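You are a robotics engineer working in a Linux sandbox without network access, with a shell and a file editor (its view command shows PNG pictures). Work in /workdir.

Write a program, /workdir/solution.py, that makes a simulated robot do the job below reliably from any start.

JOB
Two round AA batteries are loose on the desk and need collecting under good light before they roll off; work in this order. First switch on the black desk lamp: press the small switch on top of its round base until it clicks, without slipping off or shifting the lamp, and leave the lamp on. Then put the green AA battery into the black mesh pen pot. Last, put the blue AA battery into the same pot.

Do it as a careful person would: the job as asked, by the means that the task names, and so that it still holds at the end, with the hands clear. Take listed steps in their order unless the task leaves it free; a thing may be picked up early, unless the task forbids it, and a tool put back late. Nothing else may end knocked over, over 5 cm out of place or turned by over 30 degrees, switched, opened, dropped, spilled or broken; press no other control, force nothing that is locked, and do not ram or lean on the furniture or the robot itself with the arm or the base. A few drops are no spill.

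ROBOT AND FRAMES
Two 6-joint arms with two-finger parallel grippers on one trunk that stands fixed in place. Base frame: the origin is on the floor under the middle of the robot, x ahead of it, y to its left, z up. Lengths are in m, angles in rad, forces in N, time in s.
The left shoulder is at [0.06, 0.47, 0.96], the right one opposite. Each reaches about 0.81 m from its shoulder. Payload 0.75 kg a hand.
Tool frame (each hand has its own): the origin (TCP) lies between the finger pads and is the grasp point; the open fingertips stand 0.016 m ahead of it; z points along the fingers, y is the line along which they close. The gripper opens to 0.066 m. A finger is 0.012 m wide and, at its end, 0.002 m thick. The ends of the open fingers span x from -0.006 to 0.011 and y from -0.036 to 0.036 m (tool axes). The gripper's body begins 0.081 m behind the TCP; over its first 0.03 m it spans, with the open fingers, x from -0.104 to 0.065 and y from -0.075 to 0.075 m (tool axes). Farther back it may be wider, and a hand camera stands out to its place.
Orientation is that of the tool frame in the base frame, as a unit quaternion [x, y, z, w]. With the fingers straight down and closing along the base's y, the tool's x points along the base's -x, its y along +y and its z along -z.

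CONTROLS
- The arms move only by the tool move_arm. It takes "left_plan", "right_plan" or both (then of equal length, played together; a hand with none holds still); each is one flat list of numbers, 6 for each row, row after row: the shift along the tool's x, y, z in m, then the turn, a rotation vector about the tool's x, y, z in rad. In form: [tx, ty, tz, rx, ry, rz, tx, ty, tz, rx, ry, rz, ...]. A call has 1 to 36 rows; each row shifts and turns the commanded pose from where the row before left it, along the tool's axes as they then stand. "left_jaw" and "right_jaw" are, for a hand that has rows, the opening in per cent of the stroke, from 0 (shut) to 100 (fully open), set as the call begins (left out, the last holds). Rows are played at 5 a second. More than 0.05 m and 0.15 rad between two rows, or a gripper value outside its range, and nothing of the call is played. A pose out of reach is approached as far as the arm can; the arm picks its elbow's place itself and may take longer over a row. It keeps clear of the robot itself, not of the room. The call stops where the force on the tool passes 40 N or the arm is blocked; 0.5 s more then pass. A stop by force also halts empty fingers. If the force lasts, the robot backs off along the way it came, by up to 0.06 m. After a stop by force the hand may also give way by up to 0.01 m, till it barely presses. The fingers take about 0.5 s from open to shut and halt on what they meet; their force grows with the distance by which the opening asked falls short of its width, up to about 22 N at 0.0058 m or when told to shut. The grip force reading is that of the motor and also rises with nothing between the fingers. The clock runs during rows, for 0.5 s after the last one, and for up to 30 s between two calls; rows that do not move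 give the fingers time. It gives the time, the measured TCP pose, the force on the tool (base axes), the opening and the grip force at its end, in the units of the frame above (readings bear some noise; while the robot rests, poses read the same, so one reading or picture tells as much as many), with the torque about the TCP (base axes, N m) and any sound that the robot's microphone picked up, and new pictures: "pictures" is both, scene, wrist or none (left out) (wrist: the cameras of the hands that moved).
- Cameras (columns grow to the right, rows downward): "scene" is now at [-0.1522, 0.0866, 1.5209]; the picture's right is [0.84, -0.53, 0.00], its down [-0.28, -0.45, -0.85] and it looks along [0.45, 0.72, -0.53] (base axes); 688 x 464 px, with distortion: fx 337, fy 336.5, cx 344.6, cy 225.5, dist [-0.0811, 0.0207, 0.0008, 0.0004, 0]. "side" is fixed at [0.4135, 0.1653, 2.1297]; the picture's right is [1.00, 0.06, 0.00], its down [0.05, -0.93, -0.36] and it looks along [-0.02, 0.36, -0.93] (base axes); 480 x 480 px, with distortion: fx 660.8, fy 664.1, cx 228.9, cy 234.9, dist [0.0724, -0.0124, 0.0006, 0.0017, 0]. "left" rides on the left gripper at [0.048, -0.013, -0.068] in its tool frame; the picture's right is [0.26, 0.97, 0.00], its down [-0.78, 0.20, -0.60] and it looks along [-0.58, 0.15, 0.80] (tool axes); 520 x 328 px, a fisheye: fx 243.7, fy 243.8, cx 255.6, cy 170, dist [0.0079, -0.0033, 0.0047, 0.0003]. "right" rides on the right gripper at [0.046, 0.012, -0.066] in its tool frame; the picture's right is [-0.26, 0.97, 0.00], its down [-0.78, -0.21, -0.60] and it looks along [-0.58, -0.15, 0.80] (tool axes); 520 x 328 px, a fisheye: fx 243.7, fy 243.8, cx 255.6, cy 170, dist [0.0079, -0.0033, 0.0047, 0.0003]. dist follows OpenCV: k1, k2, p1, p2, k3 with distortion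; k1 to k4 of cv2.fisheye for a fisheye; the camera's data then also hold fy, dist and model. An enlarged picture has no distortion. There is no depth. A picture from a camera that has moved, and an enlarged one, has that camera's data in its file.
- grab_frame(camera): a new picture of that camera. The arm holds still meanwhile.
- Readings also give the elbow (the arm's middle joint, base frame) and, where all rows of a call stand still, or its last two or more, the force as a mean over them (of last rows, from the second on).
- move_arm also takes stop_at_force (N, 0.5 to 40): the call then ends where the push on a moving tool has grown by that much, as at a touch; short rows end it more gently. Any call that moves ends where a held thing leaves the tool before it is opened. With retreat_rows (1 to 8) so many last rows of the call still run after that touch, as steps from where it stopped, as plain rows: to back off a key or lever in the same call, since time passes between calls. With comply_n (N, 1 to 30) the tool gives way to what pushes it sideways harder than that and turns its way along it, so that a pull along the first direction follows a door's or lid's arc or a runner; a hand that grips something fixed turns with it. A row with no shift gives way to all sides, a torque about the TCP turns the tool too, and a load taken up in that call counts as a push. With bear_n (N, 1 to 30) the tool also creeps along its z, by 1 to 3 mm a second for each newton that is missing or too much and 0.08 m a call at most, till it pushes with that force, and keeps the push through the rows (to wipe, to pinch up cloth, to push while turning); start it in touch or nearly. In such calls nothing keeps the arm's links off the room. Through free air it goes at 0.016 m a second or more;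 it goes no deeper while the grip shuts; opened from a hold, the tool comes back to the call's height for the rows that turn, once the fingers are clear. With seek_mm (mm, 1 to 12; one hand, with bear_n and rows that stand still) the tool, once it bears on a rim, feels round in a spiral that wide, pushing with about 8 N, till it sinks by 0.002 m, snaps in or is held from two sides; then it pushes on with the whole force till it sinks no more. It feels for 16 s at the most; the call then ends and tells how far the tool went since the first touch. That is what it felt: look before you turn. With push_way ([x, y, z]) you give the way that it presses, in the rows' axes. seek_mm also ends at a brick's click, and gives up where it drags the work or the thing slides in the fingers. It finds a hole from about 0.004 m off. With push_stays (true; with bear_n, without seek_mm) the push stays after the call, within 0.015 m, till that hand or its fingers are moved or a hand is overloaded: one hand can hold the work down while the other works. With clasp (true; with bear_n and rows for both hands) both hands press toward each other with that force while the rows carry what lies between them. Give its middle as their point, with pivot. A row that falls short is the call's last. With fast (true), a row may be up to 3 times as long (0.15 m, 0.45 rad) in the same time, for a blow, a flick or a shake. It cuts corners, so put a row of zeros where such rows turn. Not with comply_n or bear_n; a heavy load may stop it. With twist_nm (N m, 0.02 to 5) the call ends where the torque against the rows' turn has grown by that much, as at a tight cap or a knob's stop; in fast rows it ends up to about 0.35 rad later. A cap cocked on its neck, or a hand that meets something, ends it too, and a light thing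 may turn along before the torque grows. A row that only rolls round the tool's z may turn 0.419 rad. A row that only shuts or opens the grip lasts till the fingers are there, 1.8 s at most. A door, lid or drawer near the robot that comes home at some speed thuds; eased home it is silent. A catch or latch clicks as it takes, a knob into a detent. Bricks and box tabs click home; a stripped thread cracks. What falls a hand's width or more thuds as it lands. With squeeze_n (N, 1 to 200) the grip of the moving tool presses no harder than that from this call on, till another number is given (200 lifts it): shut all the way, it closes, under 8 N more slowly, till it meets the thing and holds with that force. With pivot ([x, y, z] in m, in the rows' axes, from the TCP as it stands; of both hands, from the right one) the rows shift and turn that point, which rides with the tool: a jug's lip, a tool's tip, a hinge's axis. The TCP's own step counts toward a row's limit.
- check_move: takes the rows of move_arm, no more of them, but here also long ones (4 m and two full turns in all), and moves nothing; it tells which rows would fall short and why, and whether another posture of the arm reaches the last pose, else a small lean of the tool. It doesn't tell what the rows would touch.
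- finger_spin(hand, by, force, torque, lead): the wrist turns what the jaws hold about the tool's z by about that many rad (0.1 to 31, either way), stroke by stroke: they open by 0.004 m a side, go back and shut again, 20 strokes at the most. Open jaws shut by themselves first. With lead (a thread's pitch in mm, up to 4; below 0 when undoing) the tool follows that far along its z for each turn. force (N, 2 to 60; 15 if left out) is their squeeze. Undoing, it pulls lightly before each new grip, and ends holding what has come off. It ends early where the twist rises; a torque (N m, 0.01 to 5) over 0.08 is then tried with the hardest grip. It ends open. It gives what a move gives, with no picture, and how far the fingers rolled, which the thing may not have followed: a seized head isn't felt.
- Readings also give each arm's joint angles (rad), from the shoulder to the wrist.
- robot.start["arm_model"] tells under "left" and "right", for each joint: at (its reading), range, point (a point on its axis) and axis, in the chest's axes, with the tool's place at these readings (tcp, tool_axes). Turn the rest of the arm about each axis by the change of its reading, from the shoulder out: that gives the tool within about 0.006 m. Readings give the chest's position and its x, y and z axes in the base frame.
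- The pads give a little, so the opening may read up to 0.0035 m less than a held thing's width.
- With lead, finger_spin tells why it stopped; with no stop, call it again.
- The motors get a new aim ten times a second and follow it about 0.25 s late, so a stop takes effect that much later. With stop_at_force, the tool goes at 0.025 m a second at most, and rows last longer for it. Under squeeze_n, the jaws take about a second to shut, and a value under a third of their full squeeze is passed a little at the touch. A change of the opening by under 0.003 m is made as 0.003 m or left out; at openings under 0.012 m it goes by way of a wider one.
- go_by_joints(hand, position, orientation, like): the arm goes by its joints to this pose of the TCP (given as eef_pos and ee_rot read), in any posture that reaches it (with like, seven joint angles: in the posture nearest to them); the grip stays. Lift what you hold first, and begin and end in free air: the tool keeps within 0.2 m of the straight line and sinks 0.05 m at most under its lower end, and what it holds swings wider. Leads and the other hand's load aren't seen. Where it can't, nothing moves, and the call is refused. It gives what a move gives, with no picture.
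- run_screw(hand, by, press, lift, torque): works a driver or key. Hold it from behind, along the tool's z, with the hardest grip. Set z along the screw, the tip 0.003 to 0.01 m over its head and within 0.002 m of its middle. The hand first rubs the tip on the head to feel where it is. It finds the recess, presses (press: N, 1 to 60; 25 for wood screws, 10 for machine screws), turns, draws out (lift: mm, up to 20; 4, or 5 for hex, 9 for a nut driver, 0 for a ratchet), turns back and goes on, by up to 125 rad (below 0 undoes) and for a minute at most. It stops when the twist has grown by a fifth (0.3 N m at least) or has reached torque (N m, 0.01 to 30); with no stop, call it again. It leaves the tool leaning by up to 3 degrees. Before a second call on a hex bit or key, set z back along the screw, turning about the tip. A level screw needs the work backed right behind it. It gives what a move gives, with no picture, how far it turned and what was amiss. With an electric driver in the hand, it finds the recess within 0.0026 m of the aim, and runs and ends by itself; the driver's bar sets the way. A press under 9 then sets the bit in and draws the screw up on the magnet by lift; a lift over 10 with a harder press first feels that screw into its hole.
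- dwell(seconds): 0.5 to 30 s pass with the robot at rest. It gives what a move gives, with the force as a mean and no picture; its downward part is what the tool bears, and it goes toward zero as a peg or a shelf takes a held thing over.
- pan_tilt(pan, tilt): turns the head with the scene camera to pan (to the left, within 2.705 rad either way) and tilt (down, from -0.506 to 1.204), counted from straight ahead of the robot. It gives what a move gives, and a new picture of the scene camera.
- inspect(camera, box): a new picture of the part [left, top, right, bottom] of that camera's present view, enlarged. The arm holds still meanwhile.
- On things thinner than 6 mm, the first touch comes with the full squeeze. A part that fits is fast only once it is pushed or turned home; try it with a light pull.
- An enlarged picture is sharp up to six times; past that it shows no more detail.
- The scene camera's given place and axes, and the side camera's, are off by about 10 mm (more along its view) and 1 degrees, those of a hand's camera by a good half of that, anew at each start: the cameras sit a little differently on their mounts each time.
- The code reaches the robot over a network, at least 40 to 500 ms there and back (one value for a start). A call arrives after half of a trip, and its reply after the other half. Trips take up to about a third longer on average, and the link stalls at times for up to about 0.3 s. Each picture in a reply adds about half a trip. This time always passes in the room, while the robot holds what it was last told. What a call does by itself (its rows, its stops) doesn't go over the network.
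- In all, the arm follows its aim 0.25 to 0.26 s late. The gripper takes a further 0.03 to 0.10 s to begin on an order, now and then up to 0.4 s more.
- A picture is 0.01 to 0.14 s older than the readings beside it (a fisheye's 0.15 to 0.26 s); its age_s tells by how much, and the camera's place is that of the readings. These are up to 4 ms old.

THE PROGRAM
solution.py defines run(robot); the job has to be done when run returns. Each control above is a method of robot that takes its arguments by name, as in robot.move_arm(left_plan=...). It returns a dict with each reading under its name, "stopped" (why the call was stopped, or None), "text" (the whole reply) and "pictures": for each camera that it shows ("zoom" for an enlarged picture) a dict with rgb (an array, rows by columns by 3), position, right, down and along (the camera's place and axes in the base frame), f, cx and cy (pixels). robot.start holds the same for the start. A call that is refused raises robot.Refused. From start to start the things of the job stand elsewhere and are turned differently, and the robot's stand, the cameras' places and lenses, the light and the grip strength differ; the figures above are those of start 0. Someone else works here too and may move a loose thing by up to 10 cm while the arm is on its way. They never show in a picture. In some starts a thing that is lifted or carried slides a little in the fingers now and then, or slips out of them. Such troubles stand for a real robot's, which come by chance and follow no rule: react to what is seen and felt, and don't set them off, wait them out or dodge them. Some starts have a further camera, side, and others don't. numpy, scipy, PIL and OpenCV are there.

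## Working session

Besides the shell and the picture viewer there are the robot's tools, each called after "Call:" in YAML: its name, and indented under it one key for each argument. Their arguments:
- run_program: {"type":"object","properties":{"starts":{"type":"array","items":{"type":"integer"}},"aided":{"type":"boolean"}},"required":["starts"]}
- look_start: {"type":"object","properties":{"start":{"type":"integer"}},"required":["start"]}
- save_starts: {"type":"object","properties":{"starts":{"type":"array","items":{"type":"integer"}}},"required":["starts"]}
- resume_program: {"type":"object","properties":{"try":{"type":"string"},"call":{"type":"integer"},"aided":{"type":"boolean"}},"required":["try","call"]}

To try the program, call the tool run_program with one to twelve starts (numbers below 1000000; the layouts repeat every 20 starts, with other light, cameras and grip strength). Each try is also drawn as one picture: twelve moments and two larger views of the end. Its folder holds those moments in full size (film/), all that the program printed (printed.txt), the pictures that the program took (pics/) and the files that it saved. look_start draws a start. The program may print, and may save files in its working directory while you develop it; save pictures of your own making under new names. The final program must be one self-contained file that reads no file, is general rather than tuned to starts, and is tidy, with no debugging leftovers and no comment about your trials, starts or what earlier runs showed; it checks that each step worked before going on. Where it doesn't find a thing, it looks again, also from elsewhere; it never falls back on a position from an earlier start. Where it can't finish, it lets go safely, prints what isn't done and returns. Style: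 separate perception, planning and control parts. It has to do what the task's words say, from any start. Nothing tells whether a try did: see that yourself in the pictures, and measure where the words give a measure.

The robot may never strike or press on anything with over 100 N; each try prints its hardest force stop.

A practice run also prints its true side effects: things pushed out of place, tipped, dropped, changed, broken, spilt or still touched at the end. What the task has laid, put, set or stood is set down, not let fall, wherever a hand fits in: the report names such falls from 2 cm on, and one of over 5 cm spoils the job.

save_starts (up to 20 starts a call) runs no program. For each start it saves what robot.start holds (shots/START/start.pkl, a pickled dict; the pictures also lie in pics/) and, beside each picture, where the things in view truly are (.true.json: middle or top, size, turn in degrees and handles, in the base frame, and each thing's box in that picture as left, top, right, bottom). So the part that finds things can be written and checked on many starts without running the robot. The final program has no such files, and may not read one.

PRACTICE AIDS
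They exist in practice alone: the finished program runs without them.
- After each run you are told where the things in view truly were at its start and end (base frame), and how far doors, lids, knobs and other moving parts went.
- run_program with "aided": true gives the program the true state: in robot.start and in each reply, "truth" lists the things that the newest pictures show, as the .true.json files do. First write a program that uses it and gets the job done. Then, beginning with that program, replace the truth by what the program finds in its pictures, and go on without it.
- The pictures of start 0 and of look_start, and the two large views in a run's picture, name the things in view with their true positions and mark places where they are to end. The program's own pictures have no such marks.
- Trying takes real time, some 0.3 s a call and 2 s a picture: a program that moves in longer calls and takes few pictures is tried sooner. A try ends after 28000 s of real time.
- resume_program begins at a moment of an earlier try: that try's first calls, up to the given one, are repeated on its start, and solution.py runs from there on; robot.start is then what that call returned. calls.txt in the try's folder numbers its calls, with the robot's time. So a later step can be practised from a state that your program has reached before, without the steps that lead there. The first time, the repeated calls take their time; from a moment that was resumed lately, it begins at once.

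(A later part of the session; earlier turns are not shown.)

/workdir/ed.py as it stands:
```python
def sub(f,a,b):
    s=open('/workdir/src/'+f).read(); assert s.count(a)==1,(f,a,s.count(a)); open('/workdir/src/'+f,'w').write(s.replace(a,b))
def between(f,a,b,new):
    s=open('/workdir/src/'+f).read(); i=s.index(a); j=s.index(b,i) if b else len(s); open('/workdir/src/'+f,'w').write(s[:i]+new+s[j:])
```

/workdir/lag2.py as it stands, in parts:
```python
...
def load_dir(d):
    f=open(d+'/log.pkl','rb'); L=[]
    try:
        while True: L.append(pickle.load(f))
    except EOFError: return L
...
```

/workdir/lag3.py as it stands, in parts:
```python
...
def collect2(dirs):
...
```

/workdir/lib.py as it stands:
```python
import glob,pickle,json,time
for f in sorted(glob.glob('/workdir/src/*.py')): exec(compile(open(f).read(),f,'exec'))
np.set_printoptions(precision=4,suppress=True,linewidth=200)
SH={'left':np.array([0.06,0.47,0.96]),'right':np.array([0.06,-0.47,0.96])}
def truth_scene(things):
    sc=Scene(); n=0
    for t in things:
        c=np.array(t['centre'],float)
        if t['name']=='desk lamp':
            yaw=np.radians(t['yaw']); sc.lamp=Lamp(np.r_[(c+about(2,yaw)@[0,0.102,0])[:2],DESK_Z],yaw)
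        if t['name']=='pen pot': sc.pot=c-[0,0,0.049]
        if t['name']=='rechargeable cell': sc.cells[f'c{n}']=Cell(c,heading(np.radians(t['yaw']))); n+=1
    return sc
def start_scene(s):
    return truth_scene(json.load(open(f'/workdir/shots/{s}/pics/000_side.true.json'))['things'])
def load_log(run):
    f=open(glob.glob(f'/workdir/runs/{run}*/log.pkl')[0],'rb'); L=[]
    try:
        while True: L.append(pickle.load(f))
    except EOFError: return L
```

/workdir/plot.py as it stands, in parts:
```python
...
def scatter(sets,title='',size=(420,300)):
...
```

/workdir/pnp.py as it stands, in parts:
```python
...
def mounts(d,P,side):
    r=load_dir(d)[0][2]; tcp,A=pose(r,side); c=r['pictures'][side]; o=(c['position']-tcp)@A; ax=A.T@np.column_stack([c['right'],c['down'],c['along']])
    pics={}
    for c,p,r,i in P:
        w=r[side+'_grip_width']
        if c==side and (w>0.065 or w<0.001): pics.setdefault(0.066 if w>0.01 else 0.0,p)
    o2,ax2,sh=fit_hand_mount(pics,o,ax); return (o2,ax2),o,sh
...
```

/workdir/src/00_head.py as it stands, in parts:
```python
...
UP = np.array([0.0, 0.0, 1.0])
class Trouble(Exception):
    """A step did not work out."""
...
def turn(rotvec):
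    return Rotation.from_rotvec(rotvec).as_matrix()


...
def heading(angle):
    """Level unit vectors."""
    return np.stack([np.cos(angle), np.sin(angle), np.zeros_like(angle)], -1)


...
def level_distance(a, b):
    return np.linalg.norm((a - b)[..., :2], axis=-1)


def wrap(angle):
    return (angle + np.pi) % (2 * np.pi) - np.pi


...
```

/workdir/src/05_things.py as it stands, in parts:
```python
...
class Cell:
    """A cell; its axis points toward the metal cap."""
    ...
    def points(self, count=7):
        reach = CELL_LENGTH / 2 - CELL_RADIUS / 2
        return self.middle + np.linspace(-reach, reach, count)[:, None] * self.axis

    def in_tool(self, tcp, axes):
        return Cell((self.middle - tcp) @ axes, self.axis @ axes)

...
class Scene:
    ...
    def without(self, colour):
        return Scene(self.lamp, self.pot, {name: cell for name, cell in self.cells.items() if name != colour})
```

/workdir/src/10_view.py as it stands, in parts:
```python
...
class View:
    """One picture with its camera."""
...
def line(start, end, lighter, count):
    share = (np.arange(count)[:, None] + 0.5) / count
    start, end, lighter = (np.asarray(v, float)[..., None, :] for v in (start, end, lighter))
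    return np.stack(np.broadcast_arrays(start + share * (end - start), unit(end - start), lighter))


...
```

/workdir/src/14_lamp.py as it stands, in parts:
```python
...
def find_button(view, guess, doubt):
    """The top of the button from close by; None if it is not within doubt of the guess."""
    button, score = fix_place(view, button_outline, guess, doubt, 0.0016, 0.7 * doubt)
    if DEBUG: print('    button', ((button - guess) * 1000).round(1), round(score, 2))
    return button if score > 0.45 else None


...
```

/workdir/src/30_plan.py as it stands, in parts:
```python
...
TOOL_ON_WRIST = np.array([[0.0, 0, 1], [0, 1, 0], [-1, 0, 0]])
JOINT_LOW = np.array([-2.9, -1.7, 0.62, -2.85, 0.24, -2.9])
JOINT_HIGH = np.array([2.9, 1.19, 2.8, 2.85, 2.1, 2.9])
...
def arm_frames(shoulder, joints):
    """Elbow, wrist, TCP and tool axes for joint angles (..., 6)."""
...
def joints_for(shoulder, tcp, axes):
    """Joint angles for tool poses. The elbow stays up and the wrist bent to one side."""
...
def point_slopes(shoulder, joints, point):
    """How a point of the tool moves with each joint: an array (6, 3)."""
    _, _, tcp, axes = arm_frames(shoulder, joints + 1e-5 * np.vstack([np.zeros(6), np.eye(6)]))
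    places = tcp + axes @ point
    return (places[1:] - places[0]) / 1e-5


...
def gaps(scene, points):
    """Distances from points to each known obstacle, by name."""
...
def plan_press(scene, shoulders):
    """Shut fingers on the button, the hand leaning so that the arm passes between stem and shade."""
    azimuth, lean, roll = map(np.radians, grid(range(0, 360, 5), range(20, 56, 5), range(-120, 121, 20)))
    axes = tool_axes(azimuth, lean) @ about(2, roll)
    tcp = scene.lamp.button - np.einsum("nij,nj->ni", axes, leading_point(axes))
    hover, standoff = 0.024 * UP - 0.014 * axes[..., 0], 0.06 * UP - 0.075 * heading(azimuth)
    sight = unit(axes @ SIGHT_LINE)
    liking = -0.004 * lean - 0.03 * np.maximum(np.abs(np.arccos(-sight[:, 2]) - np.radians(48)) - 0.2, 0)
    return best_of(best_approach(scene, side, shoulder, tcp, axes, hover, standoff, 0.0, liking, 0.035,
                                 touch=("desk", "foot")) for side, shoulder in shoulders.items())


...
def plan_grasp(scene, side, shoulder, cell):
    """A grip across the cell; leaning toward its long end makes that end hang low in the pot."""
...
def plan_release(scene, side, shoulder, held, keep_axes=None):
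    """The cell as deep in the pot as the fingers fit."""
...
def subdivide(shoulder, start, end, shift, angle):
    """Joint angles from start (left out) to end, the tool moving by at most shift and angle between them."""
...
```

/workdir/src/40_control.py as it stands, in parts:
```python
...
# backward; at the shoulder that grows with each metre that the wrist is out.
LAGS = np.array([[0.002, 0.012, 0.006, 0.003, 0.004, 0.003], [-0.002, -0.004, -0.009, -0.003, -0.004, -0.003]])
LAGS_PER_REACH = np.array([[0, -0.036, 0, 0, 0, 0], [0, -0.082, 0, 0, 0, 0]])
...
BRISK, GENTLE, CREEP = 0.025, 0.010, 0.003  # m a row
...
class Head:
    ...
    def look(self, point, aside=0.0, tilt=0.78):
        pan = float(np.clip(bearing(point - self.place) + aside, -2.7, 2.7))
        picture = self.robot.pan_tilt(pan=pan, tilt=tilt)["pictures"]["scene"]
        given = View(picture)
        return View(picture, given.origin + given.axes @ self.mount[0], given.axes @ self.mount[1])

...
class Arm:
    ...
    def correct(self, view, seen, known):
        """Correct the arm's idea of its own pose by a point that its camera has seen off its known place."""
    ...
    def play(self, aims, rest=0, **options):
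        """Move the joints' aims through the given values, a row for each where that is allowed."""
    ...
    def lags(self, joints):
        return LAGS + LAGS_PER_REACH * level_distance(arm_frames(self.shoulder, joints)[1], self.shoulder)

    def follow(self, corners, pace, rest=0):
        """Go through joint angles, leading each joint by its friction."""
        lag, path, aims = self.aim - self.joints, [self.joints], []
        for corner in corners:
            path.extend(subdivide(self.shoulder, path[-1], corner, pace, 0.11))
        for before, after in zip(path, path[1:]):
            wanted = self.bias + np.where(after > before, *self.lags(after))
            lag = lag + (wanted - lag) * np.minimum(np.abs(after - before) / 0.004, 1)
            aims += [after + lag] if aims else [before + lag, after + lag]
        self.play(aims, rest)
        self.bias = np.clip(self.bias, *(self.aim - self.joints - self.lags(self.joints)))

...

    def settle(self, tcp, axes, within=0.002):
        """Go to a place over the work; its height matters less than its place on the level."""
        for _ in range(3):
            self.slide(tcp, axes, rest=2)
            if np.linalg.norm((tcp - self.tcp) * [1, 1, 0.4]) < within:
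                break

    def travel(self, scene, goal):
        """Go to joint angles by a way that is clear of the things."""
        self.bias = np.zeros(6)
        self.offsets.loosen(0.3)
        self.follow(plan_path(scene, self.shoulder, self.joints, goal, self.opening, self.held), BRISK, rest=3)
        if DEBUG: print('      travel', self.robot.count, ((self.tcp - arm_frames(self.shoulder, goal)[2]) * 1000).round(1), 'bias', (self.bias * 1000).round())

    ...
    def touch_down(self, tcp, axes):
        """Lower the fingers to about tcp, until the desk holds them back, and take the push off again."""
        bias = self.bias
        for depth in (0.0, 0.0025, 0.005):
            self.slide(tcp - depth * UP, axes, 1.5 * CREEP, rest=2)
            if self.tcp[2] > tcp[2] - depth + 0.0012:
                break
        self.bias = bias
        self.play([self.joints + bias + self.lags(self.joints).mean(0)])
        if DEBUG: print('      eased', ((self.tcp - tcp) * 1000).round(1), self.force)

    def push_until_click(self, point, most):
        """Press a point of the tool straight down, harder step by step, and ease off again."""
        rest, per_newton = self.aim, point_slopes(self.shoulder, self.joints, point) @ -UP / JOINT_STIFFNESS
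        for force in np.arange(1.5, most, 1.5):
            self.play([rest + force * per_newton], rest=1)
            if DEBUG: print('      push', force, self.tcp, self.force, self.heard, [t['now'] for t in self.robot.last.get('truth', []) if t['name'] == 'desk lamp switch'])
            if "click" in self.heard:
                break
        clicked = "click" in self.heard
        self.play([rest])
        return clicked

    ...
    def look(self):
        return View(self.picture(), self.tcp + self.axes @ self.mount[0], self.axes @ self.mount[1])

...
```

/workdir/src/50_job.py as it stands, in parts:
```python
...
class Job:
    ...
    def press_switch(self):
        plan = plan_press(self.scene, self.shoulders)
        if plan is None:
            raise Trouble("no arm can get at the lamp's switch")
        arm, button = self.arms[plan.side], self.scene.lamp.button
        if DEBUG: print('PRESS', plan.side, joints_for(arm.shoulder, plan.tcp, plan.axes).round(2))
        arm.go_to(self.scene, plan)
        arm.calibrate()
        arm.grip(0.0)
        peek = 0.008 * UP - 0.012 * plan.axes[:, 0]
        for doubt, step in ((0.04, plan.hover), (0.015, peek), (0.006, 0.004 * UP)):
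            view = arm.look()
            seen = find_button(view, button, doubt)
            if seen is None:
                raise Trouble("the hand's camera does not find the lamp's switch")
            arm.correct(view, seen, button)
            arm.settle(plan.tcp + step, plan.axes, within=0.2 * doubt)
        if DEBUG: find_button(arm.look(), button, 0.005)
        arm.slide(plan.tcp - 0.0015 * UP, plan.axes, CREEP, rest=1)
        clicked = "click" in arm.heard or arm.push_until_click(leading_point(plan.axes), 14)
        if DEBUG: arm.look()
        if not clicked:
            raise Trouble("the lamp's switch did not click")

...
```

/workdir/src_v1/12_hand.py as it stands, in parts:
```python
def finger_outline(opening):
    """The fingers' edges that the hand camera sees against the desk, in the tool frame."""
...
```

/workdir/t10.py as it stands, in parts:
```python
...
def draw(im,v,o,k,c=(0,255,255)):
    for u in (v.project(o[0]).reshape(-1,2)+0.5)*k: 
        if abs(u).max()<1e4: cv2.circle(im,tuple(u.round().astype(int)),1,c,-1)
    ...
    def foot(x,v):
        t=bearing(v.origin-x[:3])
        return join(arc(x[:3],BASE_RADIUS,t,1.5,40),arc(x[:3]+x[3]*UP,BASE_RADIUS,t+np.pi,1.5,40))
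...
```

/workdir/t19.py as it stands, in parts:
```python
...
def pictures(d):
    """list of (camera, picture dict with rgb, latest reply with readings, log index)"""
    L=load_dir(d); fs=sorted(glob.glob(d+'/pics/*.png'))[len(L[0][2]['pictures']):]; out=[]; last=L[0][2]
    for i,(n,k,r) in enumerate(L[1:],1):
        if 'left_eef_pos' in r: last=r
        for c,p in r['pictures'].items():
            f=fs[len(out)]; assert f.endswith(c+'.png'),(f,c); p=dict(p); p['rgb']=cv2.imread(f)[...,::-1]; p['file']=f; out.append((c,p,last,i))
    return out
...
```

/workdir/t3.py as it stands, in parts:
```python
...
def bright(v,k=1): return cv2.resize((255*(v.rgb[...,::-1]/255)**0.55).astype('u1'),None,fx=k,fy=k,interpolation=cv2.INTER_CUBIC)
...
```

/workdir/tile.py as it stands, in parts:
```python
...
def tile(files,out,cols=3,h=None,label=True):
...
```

```bash
cd /workdir && python3 - <<'E'
from lag3 import *
L=load_dir('runs/015_start80')
for i,(n,k,r) in enumerate(L[25:42],25):
    t=[t for t in r.get('truth',[]) if t['name']=='desk lamp switch']
    print(i,n,r.get('left_eef_pos'),r.get('left_force'),[(x['centre'],x['now']) for x in t])
for s in(63,64,65):
    L=load_dir(f'runs/015_start{s}'); last=None; out=[]
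    for i,(n,k,r) in enumerate(L):
        t=[t['centre'] for t in r.get('truth',[]) if t['name']=='pen pot']
        if t and t[0]!=last: out.append((i,t[0][:2])); last=t[0]
    print(s,out)
D=collect2(sorted(glob.glob('runs/015*'))); from plot import scatter; ims=[]; x=D[:,18]+D[:,19]
for j in range(3):
    ims.append(scatter([(x[m],D[m,j]*1000-(LAGS[k,j]+LAGS_PER_REACH[k,j]*x[m])*1000,c) for k,s,c in((0,1,(0,0,255)),(1,-1,(255,0,0))) for m in[(s*D[:,6+j]>0.006)&(x>.2)]],str(j)))
cv2.imwrite('t.png',np.hstack(ims))
E
grep -n -A28 "^PUT blue" runs/015_start64/debug.txt | cut -c1-150
```

```text
25 move_arm [0.6339, 0.5099, 0.8558] [-5.3, 1.0, 2.5] [([0.632, 0.594, 0.782], -0.0)]
26 grab_frame None None [([0.632, 0.594, 0.782], -0.0)]
27 move_arm [0.6478, 0.5824, 0.81] [-29.7, -0.3, 5.0] [([0.632, 0.594, 0.782], -0.0)]
28 grab_frame None None [([0.632, 0.594, 0.782], -0.0)]
29 move_arm [0.6452, 0.5888, 0.7958] [7.8, -1.0, 3.4] [([0.632, 0.594, 0.782], -0.0)]
30 grab_frame None None [([0.632, 0.594, 0.782], -0.0)]
31 move_arm [0.6324, 0.5897, 0.7873] [34.1, 0.1, -3.3] [([0.632, 0.594, 0.782], -0.0)]
32 move_arm [0.6297, 0.59, 0.7878] [-1.2, 3.0, -4.0] [([0.629, 0.594, 0.782], -0.0)]
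33 move_arm [0.6317, 0.5878, 0.794] [13.7, -1.0, -7.6] [([0.63, 0.593, 0.782], -0.0)]
34 grab_frame None None [([0.63, 0.593, 0.782], -0.0)]
35 move_arm [0.6327, 0.5872, 0.788] [2.0, -0.2, 5.2] [([0.63, 0.593, 0.782], -0.0)]
36 move_arm [0.6323, 0.5866, 0.7859] [4.4, -1.5, 6.5] [([0.63, 0.593, 0.78], 0.002)]
37 move_arm [0.6322, 0.5875, 0.7864] [-26.0, 1.7, 6.2] [([0.63, 0.593, 0.78], 0.0015)]
38 grab_frame None None [([0.63, 0.593, 0.78], 0.0015)]
39 move_arm [0.6314, 0.5874, 0.8088] [30.2, -0.6, -9.2] [([0.63, 0.593, 0.782], -0.0)]
40 move_arm [0.6264, 0.5154, 0.8457] [-4.0, 1.1, -8.4] [([0.63, 0.593, 0.782], -0.0)]
41 move_arm [0.2223, 0.4636, 1.2399] [7.0, -3.3, 12.4] [([0.63, 0.593, 0.782], -0.0)]
63 [(0, [0.556, 0.074]), (83, [0.558, 0.072])]
64 [(0, [0.536, 0.013]), (84, [0.538, 0.012]), (129, [0.539, 0.011])]
65 [(0, [0.55, 0.062]), (85, [0.551, 0.06]), (127, [0.55, 0.06])]
154:PUT blue [-0.77  0.89  0.94  0.    0.75 -0.  ]
155-      travel 118 [-0.1  1.8 -4.9] bias [ 0.  0. -5.  0.  0.  0.]
156-  GLANCE 119
157-  pot [0.5366 0.0101 0.76  ] 0.53
158-    held inf
159-    load 0.0129 Cell(middle=array([0.0102, 0.    , 0.0137]), axis=array([ 0.915 , -0.    ,  0.4035]))
160-    rim [-3.5  1.5 -1.7] 0.46
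161-      offsets [-1.   0.2  0.   2.4 -1.6 -1. ] tcp moved [ 2.2 -0.7  1.6]
162-      slide 122 [ 1.7  0.7 -1.9] bias [-0.  0. -5. -3. -0.  0.] [-14.5, 15.0, -0.5] 
163-    held 0.4
164-    load 0.0129 Cell(middle=array([0.0101, 0.    , 0.014 ]), axis=array([ 0.9149, -0.    ,  0.4038]))
165-    rim [3.6 0.2 0.2] 0.47
166-      offsets [-1.1  0.2 -0.   2.2 -1.  -2.1] tcp moved [-2.3 -0.3 -0.8]
167-      slide 124 [-2.   0.7 -1.7] bias [-1.  3. -5.  1. -0. -2.] [1.6, -3.2, 5.0] 
168-    rim [ 2.1 -0.1 -3.9] 0.57
169-      offsets [-1.2 -0.  -0.1  2.2 -0.7 -2. ] tcp moved [-1.  -0.6  2.8]
170-      slide 126 [-2.   0.2 -5.8] bias [-1.  3. -5.  3. -0. -5.] [0.5, -0.6, 4.6] 
171-      slide 127 [ 1.9 -1.6  2.6] bias [ -1.  -3.   2.   3. -11.  -5.] [12.0, -13.2, -2.8] 
172-    rim [ 0.1 -0.7  0.6] 0.48
173-    gap {'pot': array([0.009, 0.036])} lean 33.0 low [0.092 0.056]
174-      grip 0.0199 [12.9, -13.6, -1.7]
175-    released 0.0199 
176-      slide 130 [ 1.   0.7 -4. ] bias [-1. -9.  1.  4. -6. -5.] [-0.1, -0.7, -7.9] 
177-      slide 131 [ 2.4  0.7 -1.7] bias [ -5. -14.   3.   7.  -6. -12.] [16.1, -15.1, 0.9] 
178-    hand sees 743
179-      travel 133 [ 3.2  3.2 -1. ] bias [-12.  -8.   1.   0.   4. -12.]
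180-foot 1.79
181-lamp 0.97 0.88 1.61 0.75
182-  pot [0.5356 0.0094 0.76  ] 0.56Traceback (most recent call last):
  File "<stdin>", line 12, in <module>
  File "/workdir/lag3.py", line 8, in collect2
    qm=joints_for(S,p,A); _,_,p,A=arm_frames(S,qm+SAG); qc=qm+SAG
                                                  ^^^
NameError: name 'SAG' is not defined
```

View /workdir/t.png

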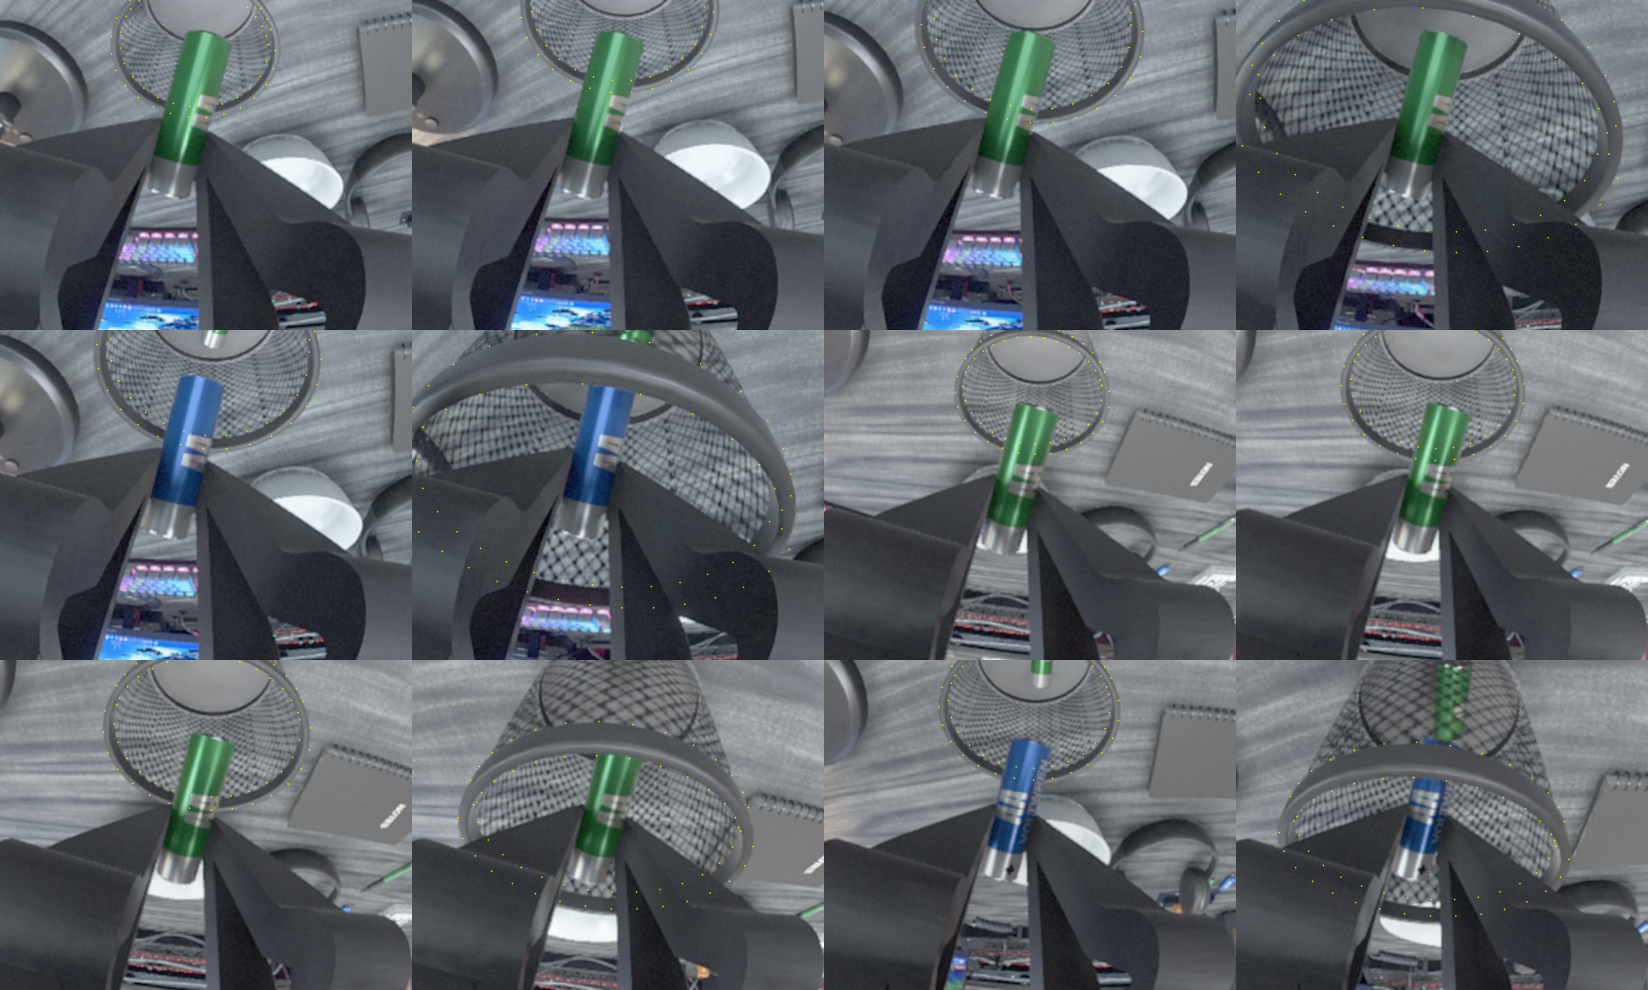

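```bash
cd /workdir && sed -i 's/qm=joints_for(S,p,A); _,_,p,A=arm_frames(S,qm+SAG); qc=qm+SAG/qm=joints_for(S,p,A); qc=qm+(LAGS+LAGS_PER_REACH*level_distance(arm_frames(S,qm)[1],S)).mean(0); _,_,p,A=arm_frames(S,qc)/' lag3.py && python3 - <<'E'
from lag3 import *
D=collect2(sorted(glob.glob('runs/015*'))); from plot import scatter; ims=[]; x=D[:,18]+D[:,19]
for j in range(3):
    ims.append(scatter([(x[m],D[m,j]*1000-(LAGS[k,j]+LAGS_PER_REACH[k,j]*x[m])*1000,c) for k,s,c in((0,1,(0,0,255)),(1,-1,(255,0,0))) for m in[(s*D[:,6+j]>0.006)&(x>.2)]],str(j)))
for j in range(3):
    ims.append(scatter([(np.log10(abs(D[m,6+j])),D[m,j]*1000-(LAGS[k,j]+LAGS_PER_REACH[k,j]*x[m])*1000,c) for k,s,c in((0,1,(0,0,255)),(1,-1,(255,0,0))) for m in[(s*D[:,6+j]>0.002)&(x>.2)]],str(j)+' vs log move'))
cv2.imwrite('t.png',np.vstack([np.hstack(ims[:3]),np.hstack(ims[3:])]))
for st in(63,64,65,66,67,80):
    print(st,[[np.median((D[m,j]-(LAGS[k,j]+LAGS_PER_REACH[k,j]*x[m]))*1000).round(1).item() for k,s in((0,1),(1,-1)) for m in[(s*D[:,6+j]>0.006)&(x>.2)&(D[:,21]==st)]] for j in range(6)])
for s in(63,64,65,66,67,80):
    F=[(max(np.linalg.norm(r[sd+'_force']) for sd in SH).round(),min(r[sd+'_joint angles'][3] for sd in SH)) for n,k,r in load_dir(f'runs/015_start{s}') if n=='move_arm']; print(s,sorted(F)[-3:],min(f[1] for f in F))
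E
```

```text
63 [[0.1, 0.1], [-3.7, -6.3], [-4.5, -3.4], [-5.5, -2.6], [2.9, -0.3], [4.5, 2.4]]
64 [[-1.3, -5.8], [-7.0, -7.6], [-3.1, 0.7], [-5.7, -0.4], [-3.1, 1.1], [-4.4, 3.4]]
65 [[1.4, 1.5], [-6.3, -8.9], [-0.0, 3.1], [-4.2, -0.9], [-0.1, -3.0], [-0.2, 1.2]]
66 [[0.6, -1.0], [-9.8, -12.1], [5.6, 7.3], [-4.3, 0.4], [-3.7, -1.9], [0.5, -1.4]]
67 [[2.8, 0.7], [-7.3, -10.0], [-0.6, 1.5], [-2.1, -2.3], [1.9, 0.2], [4.1, 2.8]]
80 [[3.2, -0.7], [-2.4, -4.7], [-4.6, -4.3], [-0.6, 2.6], [2.4, 2.6], [-1.6, -0.1]]
63 [(np.float64(29.0), 0.855), (np.float64(31.0), 0.829), (np.float64(31.0), 0.951)] 0.829
64 [(np.float64(25.0), 0.983), (np.float64(26.0), 0.869), (np.float64(34.0), 1.524)] 0.85
65 [(np.float64(26.0), 0.888), (np.float64(28.0), 0.778), (np.float64(29.0), 0.773)] 0.77
66 [(np.float64(24.0), 1.14), (np.float64(25.0), 0.836), (np.float64(25.0), 0.97)] 0.831
67 [(np.float64(25.0), 1.023), (np.float64(26.0), 1.019), (np.float64(26.0), 1.026)] 0.913
80 [(np.float64(30.0), 0.782), (np.float64(32.0), 0.927), (np.float64(34.0), 0.927)] 0.199
```

View /workdir/t.png

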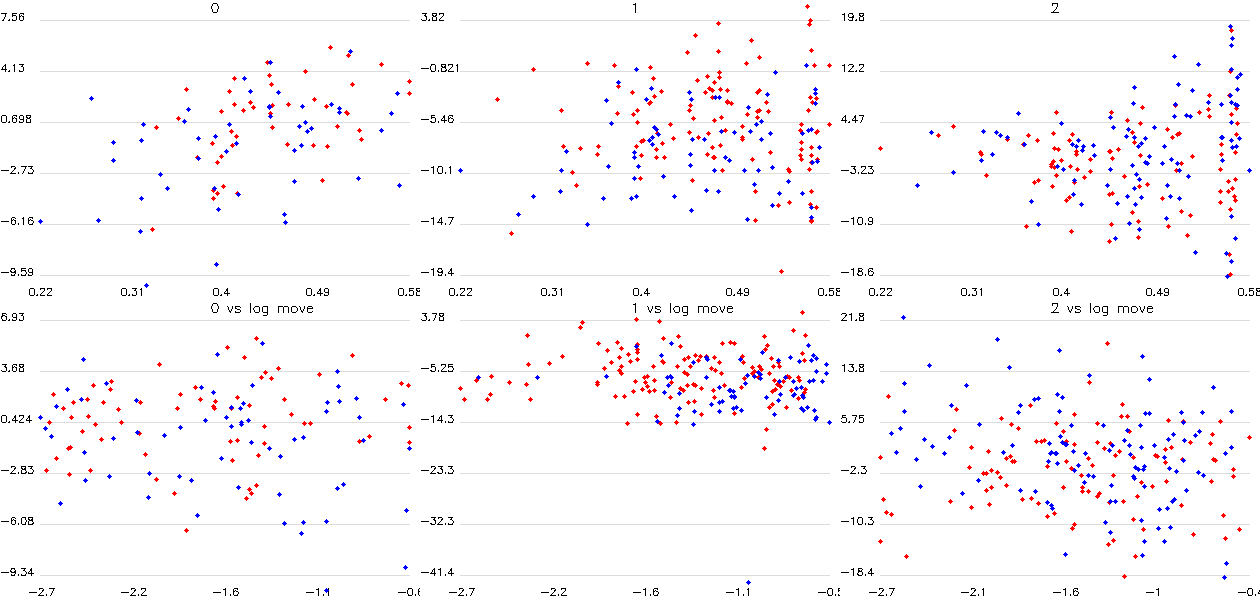

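```bash
cd /workdir && cat > lag4.py <<'E'
from lag2 import *
def seqs(dirs):
    for d in dirs:
        L=load_dir(d)
        for side in('left','right'):
            r=L[0][2]; p=np.array(r[side+'_eef_pos']); A=Rotation.from_quat(r[side+'_ee_rot']).as_matrix(); S=SH[side]
            qm=joints_for(S,p,A); qc=qm+(LAGS+LAGS_PER_REACH*level_distance(arm_frames(S,qm)[1],S)).mean(0); _,_,p,A=arm_frames(S,qc); out=[]
            for n,k,r in L[1:]:
                if n!='move_arm' or side+'_plan' not in k: continue
                if r['stopped'] or 'out of reach' in r['text']: break
                qs=[qc]
                for row in np.reshape(k[side+'_plan'],(-1,6)):
                    p=p+A@row[:3]; A=A@turn(row[3:]); qs.append(joints_for(S,p,A))
                qc=qs[-1]; t=np.array(r[side+'_eef_pos']); q=joints_for(S,t,Rotation.from_quat(r[side+'_ee_rot']).as_matrix())
                last=q-qm; big=np.abs(last).max()>0.5; qm=q
                if len(qs)>36: continue
                if len(qs)>9: last=qs[-1]-qs[-8]
                out.append((wrap(qc-q),last,q,level_distance(arm_frames(S,q)[1],S),big,t[2]<0.80,point_slopes(S,q,np.zeros(3))))
            yield out
if __name__=='__main__':
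  Q=list(seqs([d for a in sys.argv[1:] for d in sorted(glob.glob(f'runs/{a}*'))]))
  for gain,keep,shift in((0,0,0),(0,0,-.006),(0.3,0,-.006),(0.5,0,-.006),(0.7,0,-.006),(1,0,-.006),(0.5,1,-.006),(0.7,.5,-.006)):
    E=[]
    for seq in Q:
        b=np.zeros(6)
        for lag,last,q,x,big,low,J in seq:
            lg=LAGS+LAGS_PER_REACH*x+[0,shift,0,0,0,0]
            if big: b=b*keep
            moved=abs(last)>0.004; e=(lag-b-np.where(last>0,*lg))*moved
            if not big and x>.25 and not low: E.append(e@J)
            if not low: b=np.clip(b+gain*e,*(lag-lg))
    E=np.array(E)*1000; print(gain,keep,shift,len(E),'rms',np.sqrt((E**2).mean(0)).round(2),'p95',np.percentile(abs(E),95,axis=0).round(1))
E
python3 lag4.py 015
```

```text
0 0 0 211 rms [1.79 1.55 3.18] p95 [2.5 2.4 6.7]
0 0 -0.006 211 rms [1.8  1.49 2.38] p95 [2.5 2.3 5.4]
0.3 0 -0.006 211 rms [1.78 1.47 1.92] p95 [2.4 2.2 4.3]
0.5 0 -0.006 211 rms [1.79 1.48 1.81] p95 [2.3 2.2 3.5]
0.7 0 -0.006 211 rms [1.81 1.5  1.82] p95 [2.3 2.4 3.6]
1 0 -0.006 211 rms [1.86 1.55 1.96] p95 [2.6 2.6 3.9]
0.5 1 -0.006 211 rms [1.85 1.43 1.82] p95 [2.4 2.1 3.8]
0.7 0.5 -0.006 211 rms [1.84 1.47 1.82] p95 [2.4 2.4 3.6]
```

```bash
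cd /workdir && python3 - <<'E'
from ed import *
sub('40_control.py','[[0.002, 0.012, 0.006, 0.003, 0.004, 0.003], [-0.002, -0.004, -0.009,','[[0.002, 0.008, 0.006, 0.003, 0.004, 0.003], [-0.002, -0.009, -0.009,')
between('40_control.py','    def follow','    def settle','''    def follow(self, corners, pace, rest=0, free=True):
        """Go through joint angles, leading each joint by its friction; moves in free air refine that lead."""
        lag, path, aims = self.aim - self.joints, [self.joints], []
        for corner in corners:
            path.extend(subdivide(self.shoulder, path[-1], corner, pace, 0.11))
        for before, after in zip(path, path[1:]):
            wanted = self.bias + np.where(after > before, *self.lags(after))
            lag = lag + (wanted - lag) * np.minimum(np.abs(after - before) / 0.004, 1)
            aims += [after + lag] if aims else [before + lag, after + lag]
        self.play(aims, rest)
        if free:
            moved = np.abs(path[-1] - path[-5:][0]) > 0.005
            self.bias = np.clip(self.bias + 0.6 * moved * (path[-1] - self.joints),
                                *(self.aim - self.joints - self.lags(self.joints)))

    def slide(self, tcp, axes, pace=GENTLE, rest=2, free=True):
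        """Go along a straight line."""
        shares = np.linspace(0, 1, int(np.linalg.norm(tcp - self.tcp) / pace) + 2)[1:, None]
        rotvec = Rotation.from_matrix(self.axes.T @ axes).as_rotvec()
        path = joints_for(self.shoulder, self.tcp + shares * (tcp - self.tcp), self.axes @ turn(shares * rotvec))
        if np.abs(np.diff(path, axis=0, prepend=self.joints[None])).max() > 2:
            raise Trouble(f"the {self.side} wrist cannot turn that far")
        self.follow(path, 1.5 * pace, rest, free)
        if DEBUG: print('      slide', self.robot.count, ((self.tcp - tcp) * 1000).round(1), 'bias', (self.bias * 1000).round(), self.force, self.heard)

''')
sub('40_control.py',"self.slide(tcp, axes, rest=2)","self.slide(tcp, axes)")
sub('40_control.py',"""        self.bias = np.zeros(6)
        self.offsets.loosen""","""        self.bias = np.zeros(6)
        self.offsets.loosen""")
between('40_control.py','        bias = self.bias\n','    def push_until_click','''        for depth in (0.0, 0.0025, 0.005):
            self.slide(tcp - depth * UP, axes, 1.5 * CREEP, free=False)
            if self.tcp[2] > tcp[2] - depth + 0.0012:
                break
        self.play([self.joints + self.bias + self.lags(self.joints).mean(0)])
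        if DEBUG: print('      eased', ((self.tcp - tcp) * 1000).round(1), self.force)

''')
between('50_job.py','        peek = 0.008','        clicked = ','''        for doubt, step in ((0.04, plan.hover), (0.015, 0.013 * UP), (0.007, 0.011 * UP), (0.005, 0.010 * UP)):
            view = arm.look()
            seen = find_button(view, button, doubt)
            if seen is None:
                raise Trouble("the hand's camera does not find the lamp's switch")
            arm.correct(view, seen, button)
            if doubt < 0.01 and level_distance(arm.tcp, plan.tcp) < 0.002:
                break
            arm.settle(plan.tcp + step, plan.axes, within=0.004)
        arm.slide(plan.tcp - 0.001 * UP, plan.axes, CREEP, free=False)
        if DEBUG: find_button(arm.look(), button, 0.005)
''')
sub('30_plan.py','hover, standoff = 0.024 * UP - 0.014 * axes[..., 0]','hover, standoff = 0.027 * UP - 0.008 * axes[..., 0]')
sub('30_plan.py','[-2.9, -1.7, 0.62,','[-2.9, -1.7, 0.78,')
E
cat > t23.py <<'E'
from lib import *
import sys
rng=np.random.default_rng(int(sys.argv[1])); from collections import Counter
def options(sc,name):
    cell=sc.cells[name]; out={}
    for side,S in SH.items():
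        g=plan_grasp(sc.without(name),side,S,cell); r=None
        if g: r=plan_release(sc.without(name),side,S,cell.in_tool(g.tcp,g.axes))
        else: r=plan_release(sc.without(name),side,S,Cell(np.array([.011,0,.014]),np.array([.95,0,.3])))
        out[side]=(g,r)
    return out
def kind(o):
    if o['left'][0] and o['left'][1]: return 'left'
    if o['right'][0] and o['right'][1]: return 'right'
    if not(o['left'][0] or o['right'][0]): return 'no grasp'
    return 'relay' if o['left'][1] or o['right'][1] else 'no release'
def moved(s,what):
    while True:
        sc=start_scene(s); d=rng.uniform(.03,.1)*heading(rng.uniform(0,7))
        if what=='pot': sc.pot=sc.pot+d
        else: c=sc.cells[what]; sc.cells[what]=Cell(c.middle+d,heading(rng.uniform(0,7)))
        ok=level_distance(sc.pot,sc.lamp.foot)>.13
        for n,c in sc.cells.items():
            g=gaps(sc.without(n),c.points()); ok&=min(v.min() for k,v in g.items() if k!='desk')>.012 and level_distance(c.middle,sc.pot)>.04 and (s==0 or c.middle[0]>.24)
        if ok: return sc
if __name__=='__main__':
  t=time.time(); C=Counter()
  for s in range(20):
    sc=start_scene(s); k=[kind(options(sc,'c0')),kind(options(sc.without('c0'),'c1'))]; p=plan_press(sc,SH)
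    if k!=['left','left'] or p is None: print(s,'as is',k,p and p.side)
    for what in('c0','c1','pot')*2:
        sc=moved(s,what); o=options(sc,'c0') if what!='c1' else options(sc.without('c0'),'c1'); C[what,kind(o)]+=1
        if kind(o) not in('left','right'): print(s,what,kind(o),sc.pot[:2],sc.cells['c1' if what=='c1' else 'c0'].middle[:2],sc.lamp.foot[:2])
  print(C,time.time()-t)
E
python3 t23.py 0; python3 - <<'E'
import sys; sys.path.insert(0,'/workdir')
from lag2 import *
for i,(n,k,r) in enumerate(load_dir('/workdir/runs/015_start64')):
    if n=='move_arm' and max(np.linalg.norm(r[sd+'_force']) for sd in SH)>30: print(i,r['left_force'],r['right_force'],r['left_joint angles'],r['right_joint angles'])
E
```

```text
Counter({('c0', 'left'): 40, ('c1', 'left'): 40, ('pot', 'left'): 40}) 82.17516255378723
66 [-18.6, 19.1, 21.1] [1.8, -1.1, 0.0] [0.831, 0.543, 0.0, 1.859, -0.445, 0.789, -1.326] [0.033, -0.665, 0.0, 1.524, -0.026, 1.922, 0.026]
```

```bash
cd /workdir && for f in runs/015*/debug.txt; do grep -B3 -A3 eased $f | grep -E "slide|eased|green|blue" | cut -c1-120 | sed 's/bias \[[^]]*\]//' ; done | head -70
```

```text
      slide 62 [-1.4  0.5 -2.5]  [-10.5, 8.0, 4.5] 
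      slide 63 [-0.3 -0.3  1.6]  [-6.8, 5.1, 9.6] 
      eased [-0.1 -0.4  1.8] [-10.7, 8.8, 0.1]
    green [ 0.1 -0.5  1.2] misfit 0.2
    released 0.02 
      slide 84 [-1.5  0.8 -2.1]  [-1.5, 0.7, -7.8] 
      slide 85 [ 1.9 -1.7  5.8]  [20.8, -15.7, 2.3] 
      slide 105 [-0.5 -1.1 -0.8]  [-6.9, 4.4, -1.1] 
      slide 106 [ 1.4 -0.4 -0.6]  [-9.6, 5.6, 4.6] 
      slide 107 [ 1.4 -0.4  1.9]  [-0.5, 1.4, 8.4] 
      eased [ 1.6 -0.3 -0.7] [-6.2, 4.6, -0.8]
    blue [ 0.  -0.  -0.2] misfit 0.1
    released 0.02 
      slide 125 [-0.5 -0.3 -7.5]  [-1.1, 1.3, -9.7] 
      slide 126 [ 1.  -0.7  1.2]  [19.5, -14.3, -0.2] 
      slide 64 [-0.5  1.1 -3.5]  [2.0, -3.7, 4.4] 
      slide 65 [-0.3  2.8  0.3]  [-3.8, 1.5, 14.2] 
      slide 66 [0.1 2.3 2.7]  [-18.6, 19.1, 21.1] 
      eased [-0.3  2.7  0.4] [-4.3, 2.6, 2.0]
    green [0.4 0.5 0.7] misfit 0.2
    released 0.0199 
      slide 85 [ -0.1   1.2 -11. ]  [1.1, -0.7, -7.6] 
      slide 86 [-0.6  2.4  0.3]  [16.5, -14.9, -0.3] 
      slide 109 [ 0.4  0.5 -0.9]  [-7.4, 8.5, 6.1] 
      slide 110 [ 0.2  0.4 -0.3]  [-7.5, 11.7, 4.8] 
      slide 111 [ 0.7 -1.   2.1]  [-10.8, 14.1, 7.3] 
      eased [ 1.6 -1.   0.3] [-3.5, 6.7, -0.2]
    blue [-0.  -0.1  0.1] misfit 0.2
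    released 0.0199 
      slide 130 [ 1.   0.7 -4. ]  [-0.1, -0.7, -7.9] 
      slide 131 [ 2.4  0.7 -1.7]  [16.1, -15.1, 0.9] 
      slide 65 [-1.   0.8 -4.6]  [3.0, -2.6, 5.4] 
      slide 66 [-0.5 -0.3  1.7]  [-9.1, 6.4, 13.5] 
      eased [-0.5 -0.2  1.8] [-5.2, 5.1, 0.3]
    green [0.8 0.4 1.3] misfit 0.2
    released 0.02 
      slide 86 [-0.3  2.  -8.2]  [1.9, -0.9, -8.4] 
      slide 87 [ 1.8 -1.1  1.4]  [19.8, -14.6, 1.2] 
      slide 108 [-0.8  1.3 -1.4]  [-3.6, 8.1, 9.9] 
      slide 109 [ 0.6 -0.4  1. ]  [-11.5, 17.4, 9.2] 
      slide 110 [ 0.9 -0.8  3.4]  [-8.0, 12.7, 14.3] 
      eased [ 1.  -1.  -1.5] [6.8, -5.9, 5.3]
    blue [-0.   0.2 -0.5] misfit 0.3
    released 0.02 
      slide 128 [ 1.4  0.3 -4.6]  [0.7, -0.1, -8.5] 
      slide 129 [-1.2  1.  -1.7]  [20.7, -14.7, 1.3] 
      slide 64 [ 0.3  1.9 -3.6]  [0.9, -2.0, 5.5] 
      slide 65 [-0.1  2.9  3.6]  [-2.4, 5.5, 22.3] 
      eased [0.  3.4 3.8] [-4.8, 8.3, 0.7]
    green [0.2 0.4 0.1] misfit 0.2
    released 0.02 
      slide 85 [-0.  -0.5 -1.3]  [-0.4, 0.3, -8.0] 
      slide 86 [ 1.4  0.1 -0.6]  [14.0, -9.4, -2.9] 
      slide 108 [ 0.3 -1.6 -0.2]  [2.0, -4.6, 4.5] 
      slide 109 [ 1.4 -0.1  0.6]  [1.8, -2.7, 6.1] 
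      slide 110 [ 1.6 -0.3  2.9]  [-10.3, 20.6, 6.0] 
      eased [ 1.6 -0.3  0.4] [8.7, -17.4, 0.1]
    blue [ 0.3  0.4 -1. ] misfit 0.2
    released 0.02 
      slide 129 [ 0.7  0.7 -4.3]  [-0.9, 0.4, -7.4] 
      slide 130 [-0.2  0.6 -1.9]  [20.4, -14.8, 0.2] 
      slide 60 [-0.1  0.5 -2.9]  [-10.1, 6.2, 5.5] 
      slide 61 [0.  1.  1.8]  [-2.5, 5.1, 16.1] 
      eased [-0.4  1.1  1.8] [-6.2, 3.4, 2.3]
    green [ 0.7 -0.5  0.7] misfit 0.1
    released 0.02 
      slide 80 [ 0.6  0.3 -4.5]  [0.5, 0.8, -8.1] 
      slide 81 [ 0.  -0.  -1.6]  [20.1, -15.7, 0.8] 
      slide 101 [-1.5  1.7 -4.8]  [0.2, -1.8, 5.1] 
      slide 102 [-1.7  1.3 -0.4]  [-13.0, 17.2, 11.6] 
```

```bash
cd /workdir && grep -h SURVEY runs/015*/debug.txt | sed 's/.*warmth//' | tr '\n' ';'; echo; grep -h -E "^ *(rim|button) " runs/015*/debug.txt | awk '{print $1,$NF}' | sort | awk '{a[$1]=a[$1]" "$2} END{for(k in a) print k,a[k]}' | cut -c1-300; python3 - <<'E'
from pnp import *
ims=[]
for d,side in(('runs/015_start66','left'),('runs/015_start66','right'),('runs/015_start67','right')):
    P=pictures(d); m,o,sh=mounts(d,P,side); print(sh,(m[0]-o)*1000)
    for c,p,r,i in [x for x in P if x[0]==side][:2]:
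        v=View(p,*m); im=bright(v,2); draw(im,v,finger_outline(r[side+'_grip_width']),2); ims.append(im)
tile(ims,'t.png',2,420)
E
```

```text
 -0.017 {'green': 0, 'blue': 0}; 0.238 {'green': 0, 'blue': 0}; 0.236 {'green': 625, 'blue': 0}; 0.235 {'green': 608, 'blue': 479}; -0.025 {'green': 0, 'blue': 0}; 0.231 {'green': 0, 'blue': 0}; 0.228 {'green': 597, 'blue': 0}; 0.227 {'green': 558, 'blue': 743}; -0.023 {'green': 0, 'blue': 0}; 0.208 {'green': 0, 'blue': 0}; 0.209 {'green': 475, 'blue': 0}; 0.205 {'green': 462, 'blue': 647}; -0.026 {'green': 0, 'blue': 0}; 0.218 {'green': 0, 'blue': 0}; 0.218 {'green': 498, 'blue': 0}; 0.217 {'green': 611, 'blue': 696}; -0.024 {'green': 0, 'blue': 0}; 0.236 {'green': 0, 'blue': 0}; 0.239 {'green': 662, 'blue': 0}; 0.238 {'green': 454, 'blue': 226}; -0.018 {'green': 0, 'blue': 0}; 0.212 {'green': 0, 'blue': 0}; 0.21 {'green': 512, 'blue': 0}; 0.209 {'green': 443, 'blue': 793};
rim  0.36 0.37 0.37 0.38 0.39 0.39 0.4 0.4 0.41 0.41 0.43 0.44 0.45 0.46 0.47 0.47 0.47 0.47 0.48 0.48 0.48 0.48 0.48 0.49 0.49 0.49 0.5 0.5 0.51 0.51 0.51 0.52 0.52 0.52 0.53 0.53 0.53 0.54 0.55 0.56 0.56 0.57 0.57 0.58 0.58 0.61 0.63 0.67
button  0.18 0.3 0.61 0.65 0.69 0.7 0.72 0.77 0.86 0.89 0.9 0.91 0.91 0.91 0.91 0.92 0.92 0.92 0.92 0.93 0.93 0.94 0.94 0.94
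0.51 [1.8077 1.315  6.9575]
0.63 [1.5344 2.8147 2.4728]
0.54 [-5.4752 -1.4169 -6.7384]
```

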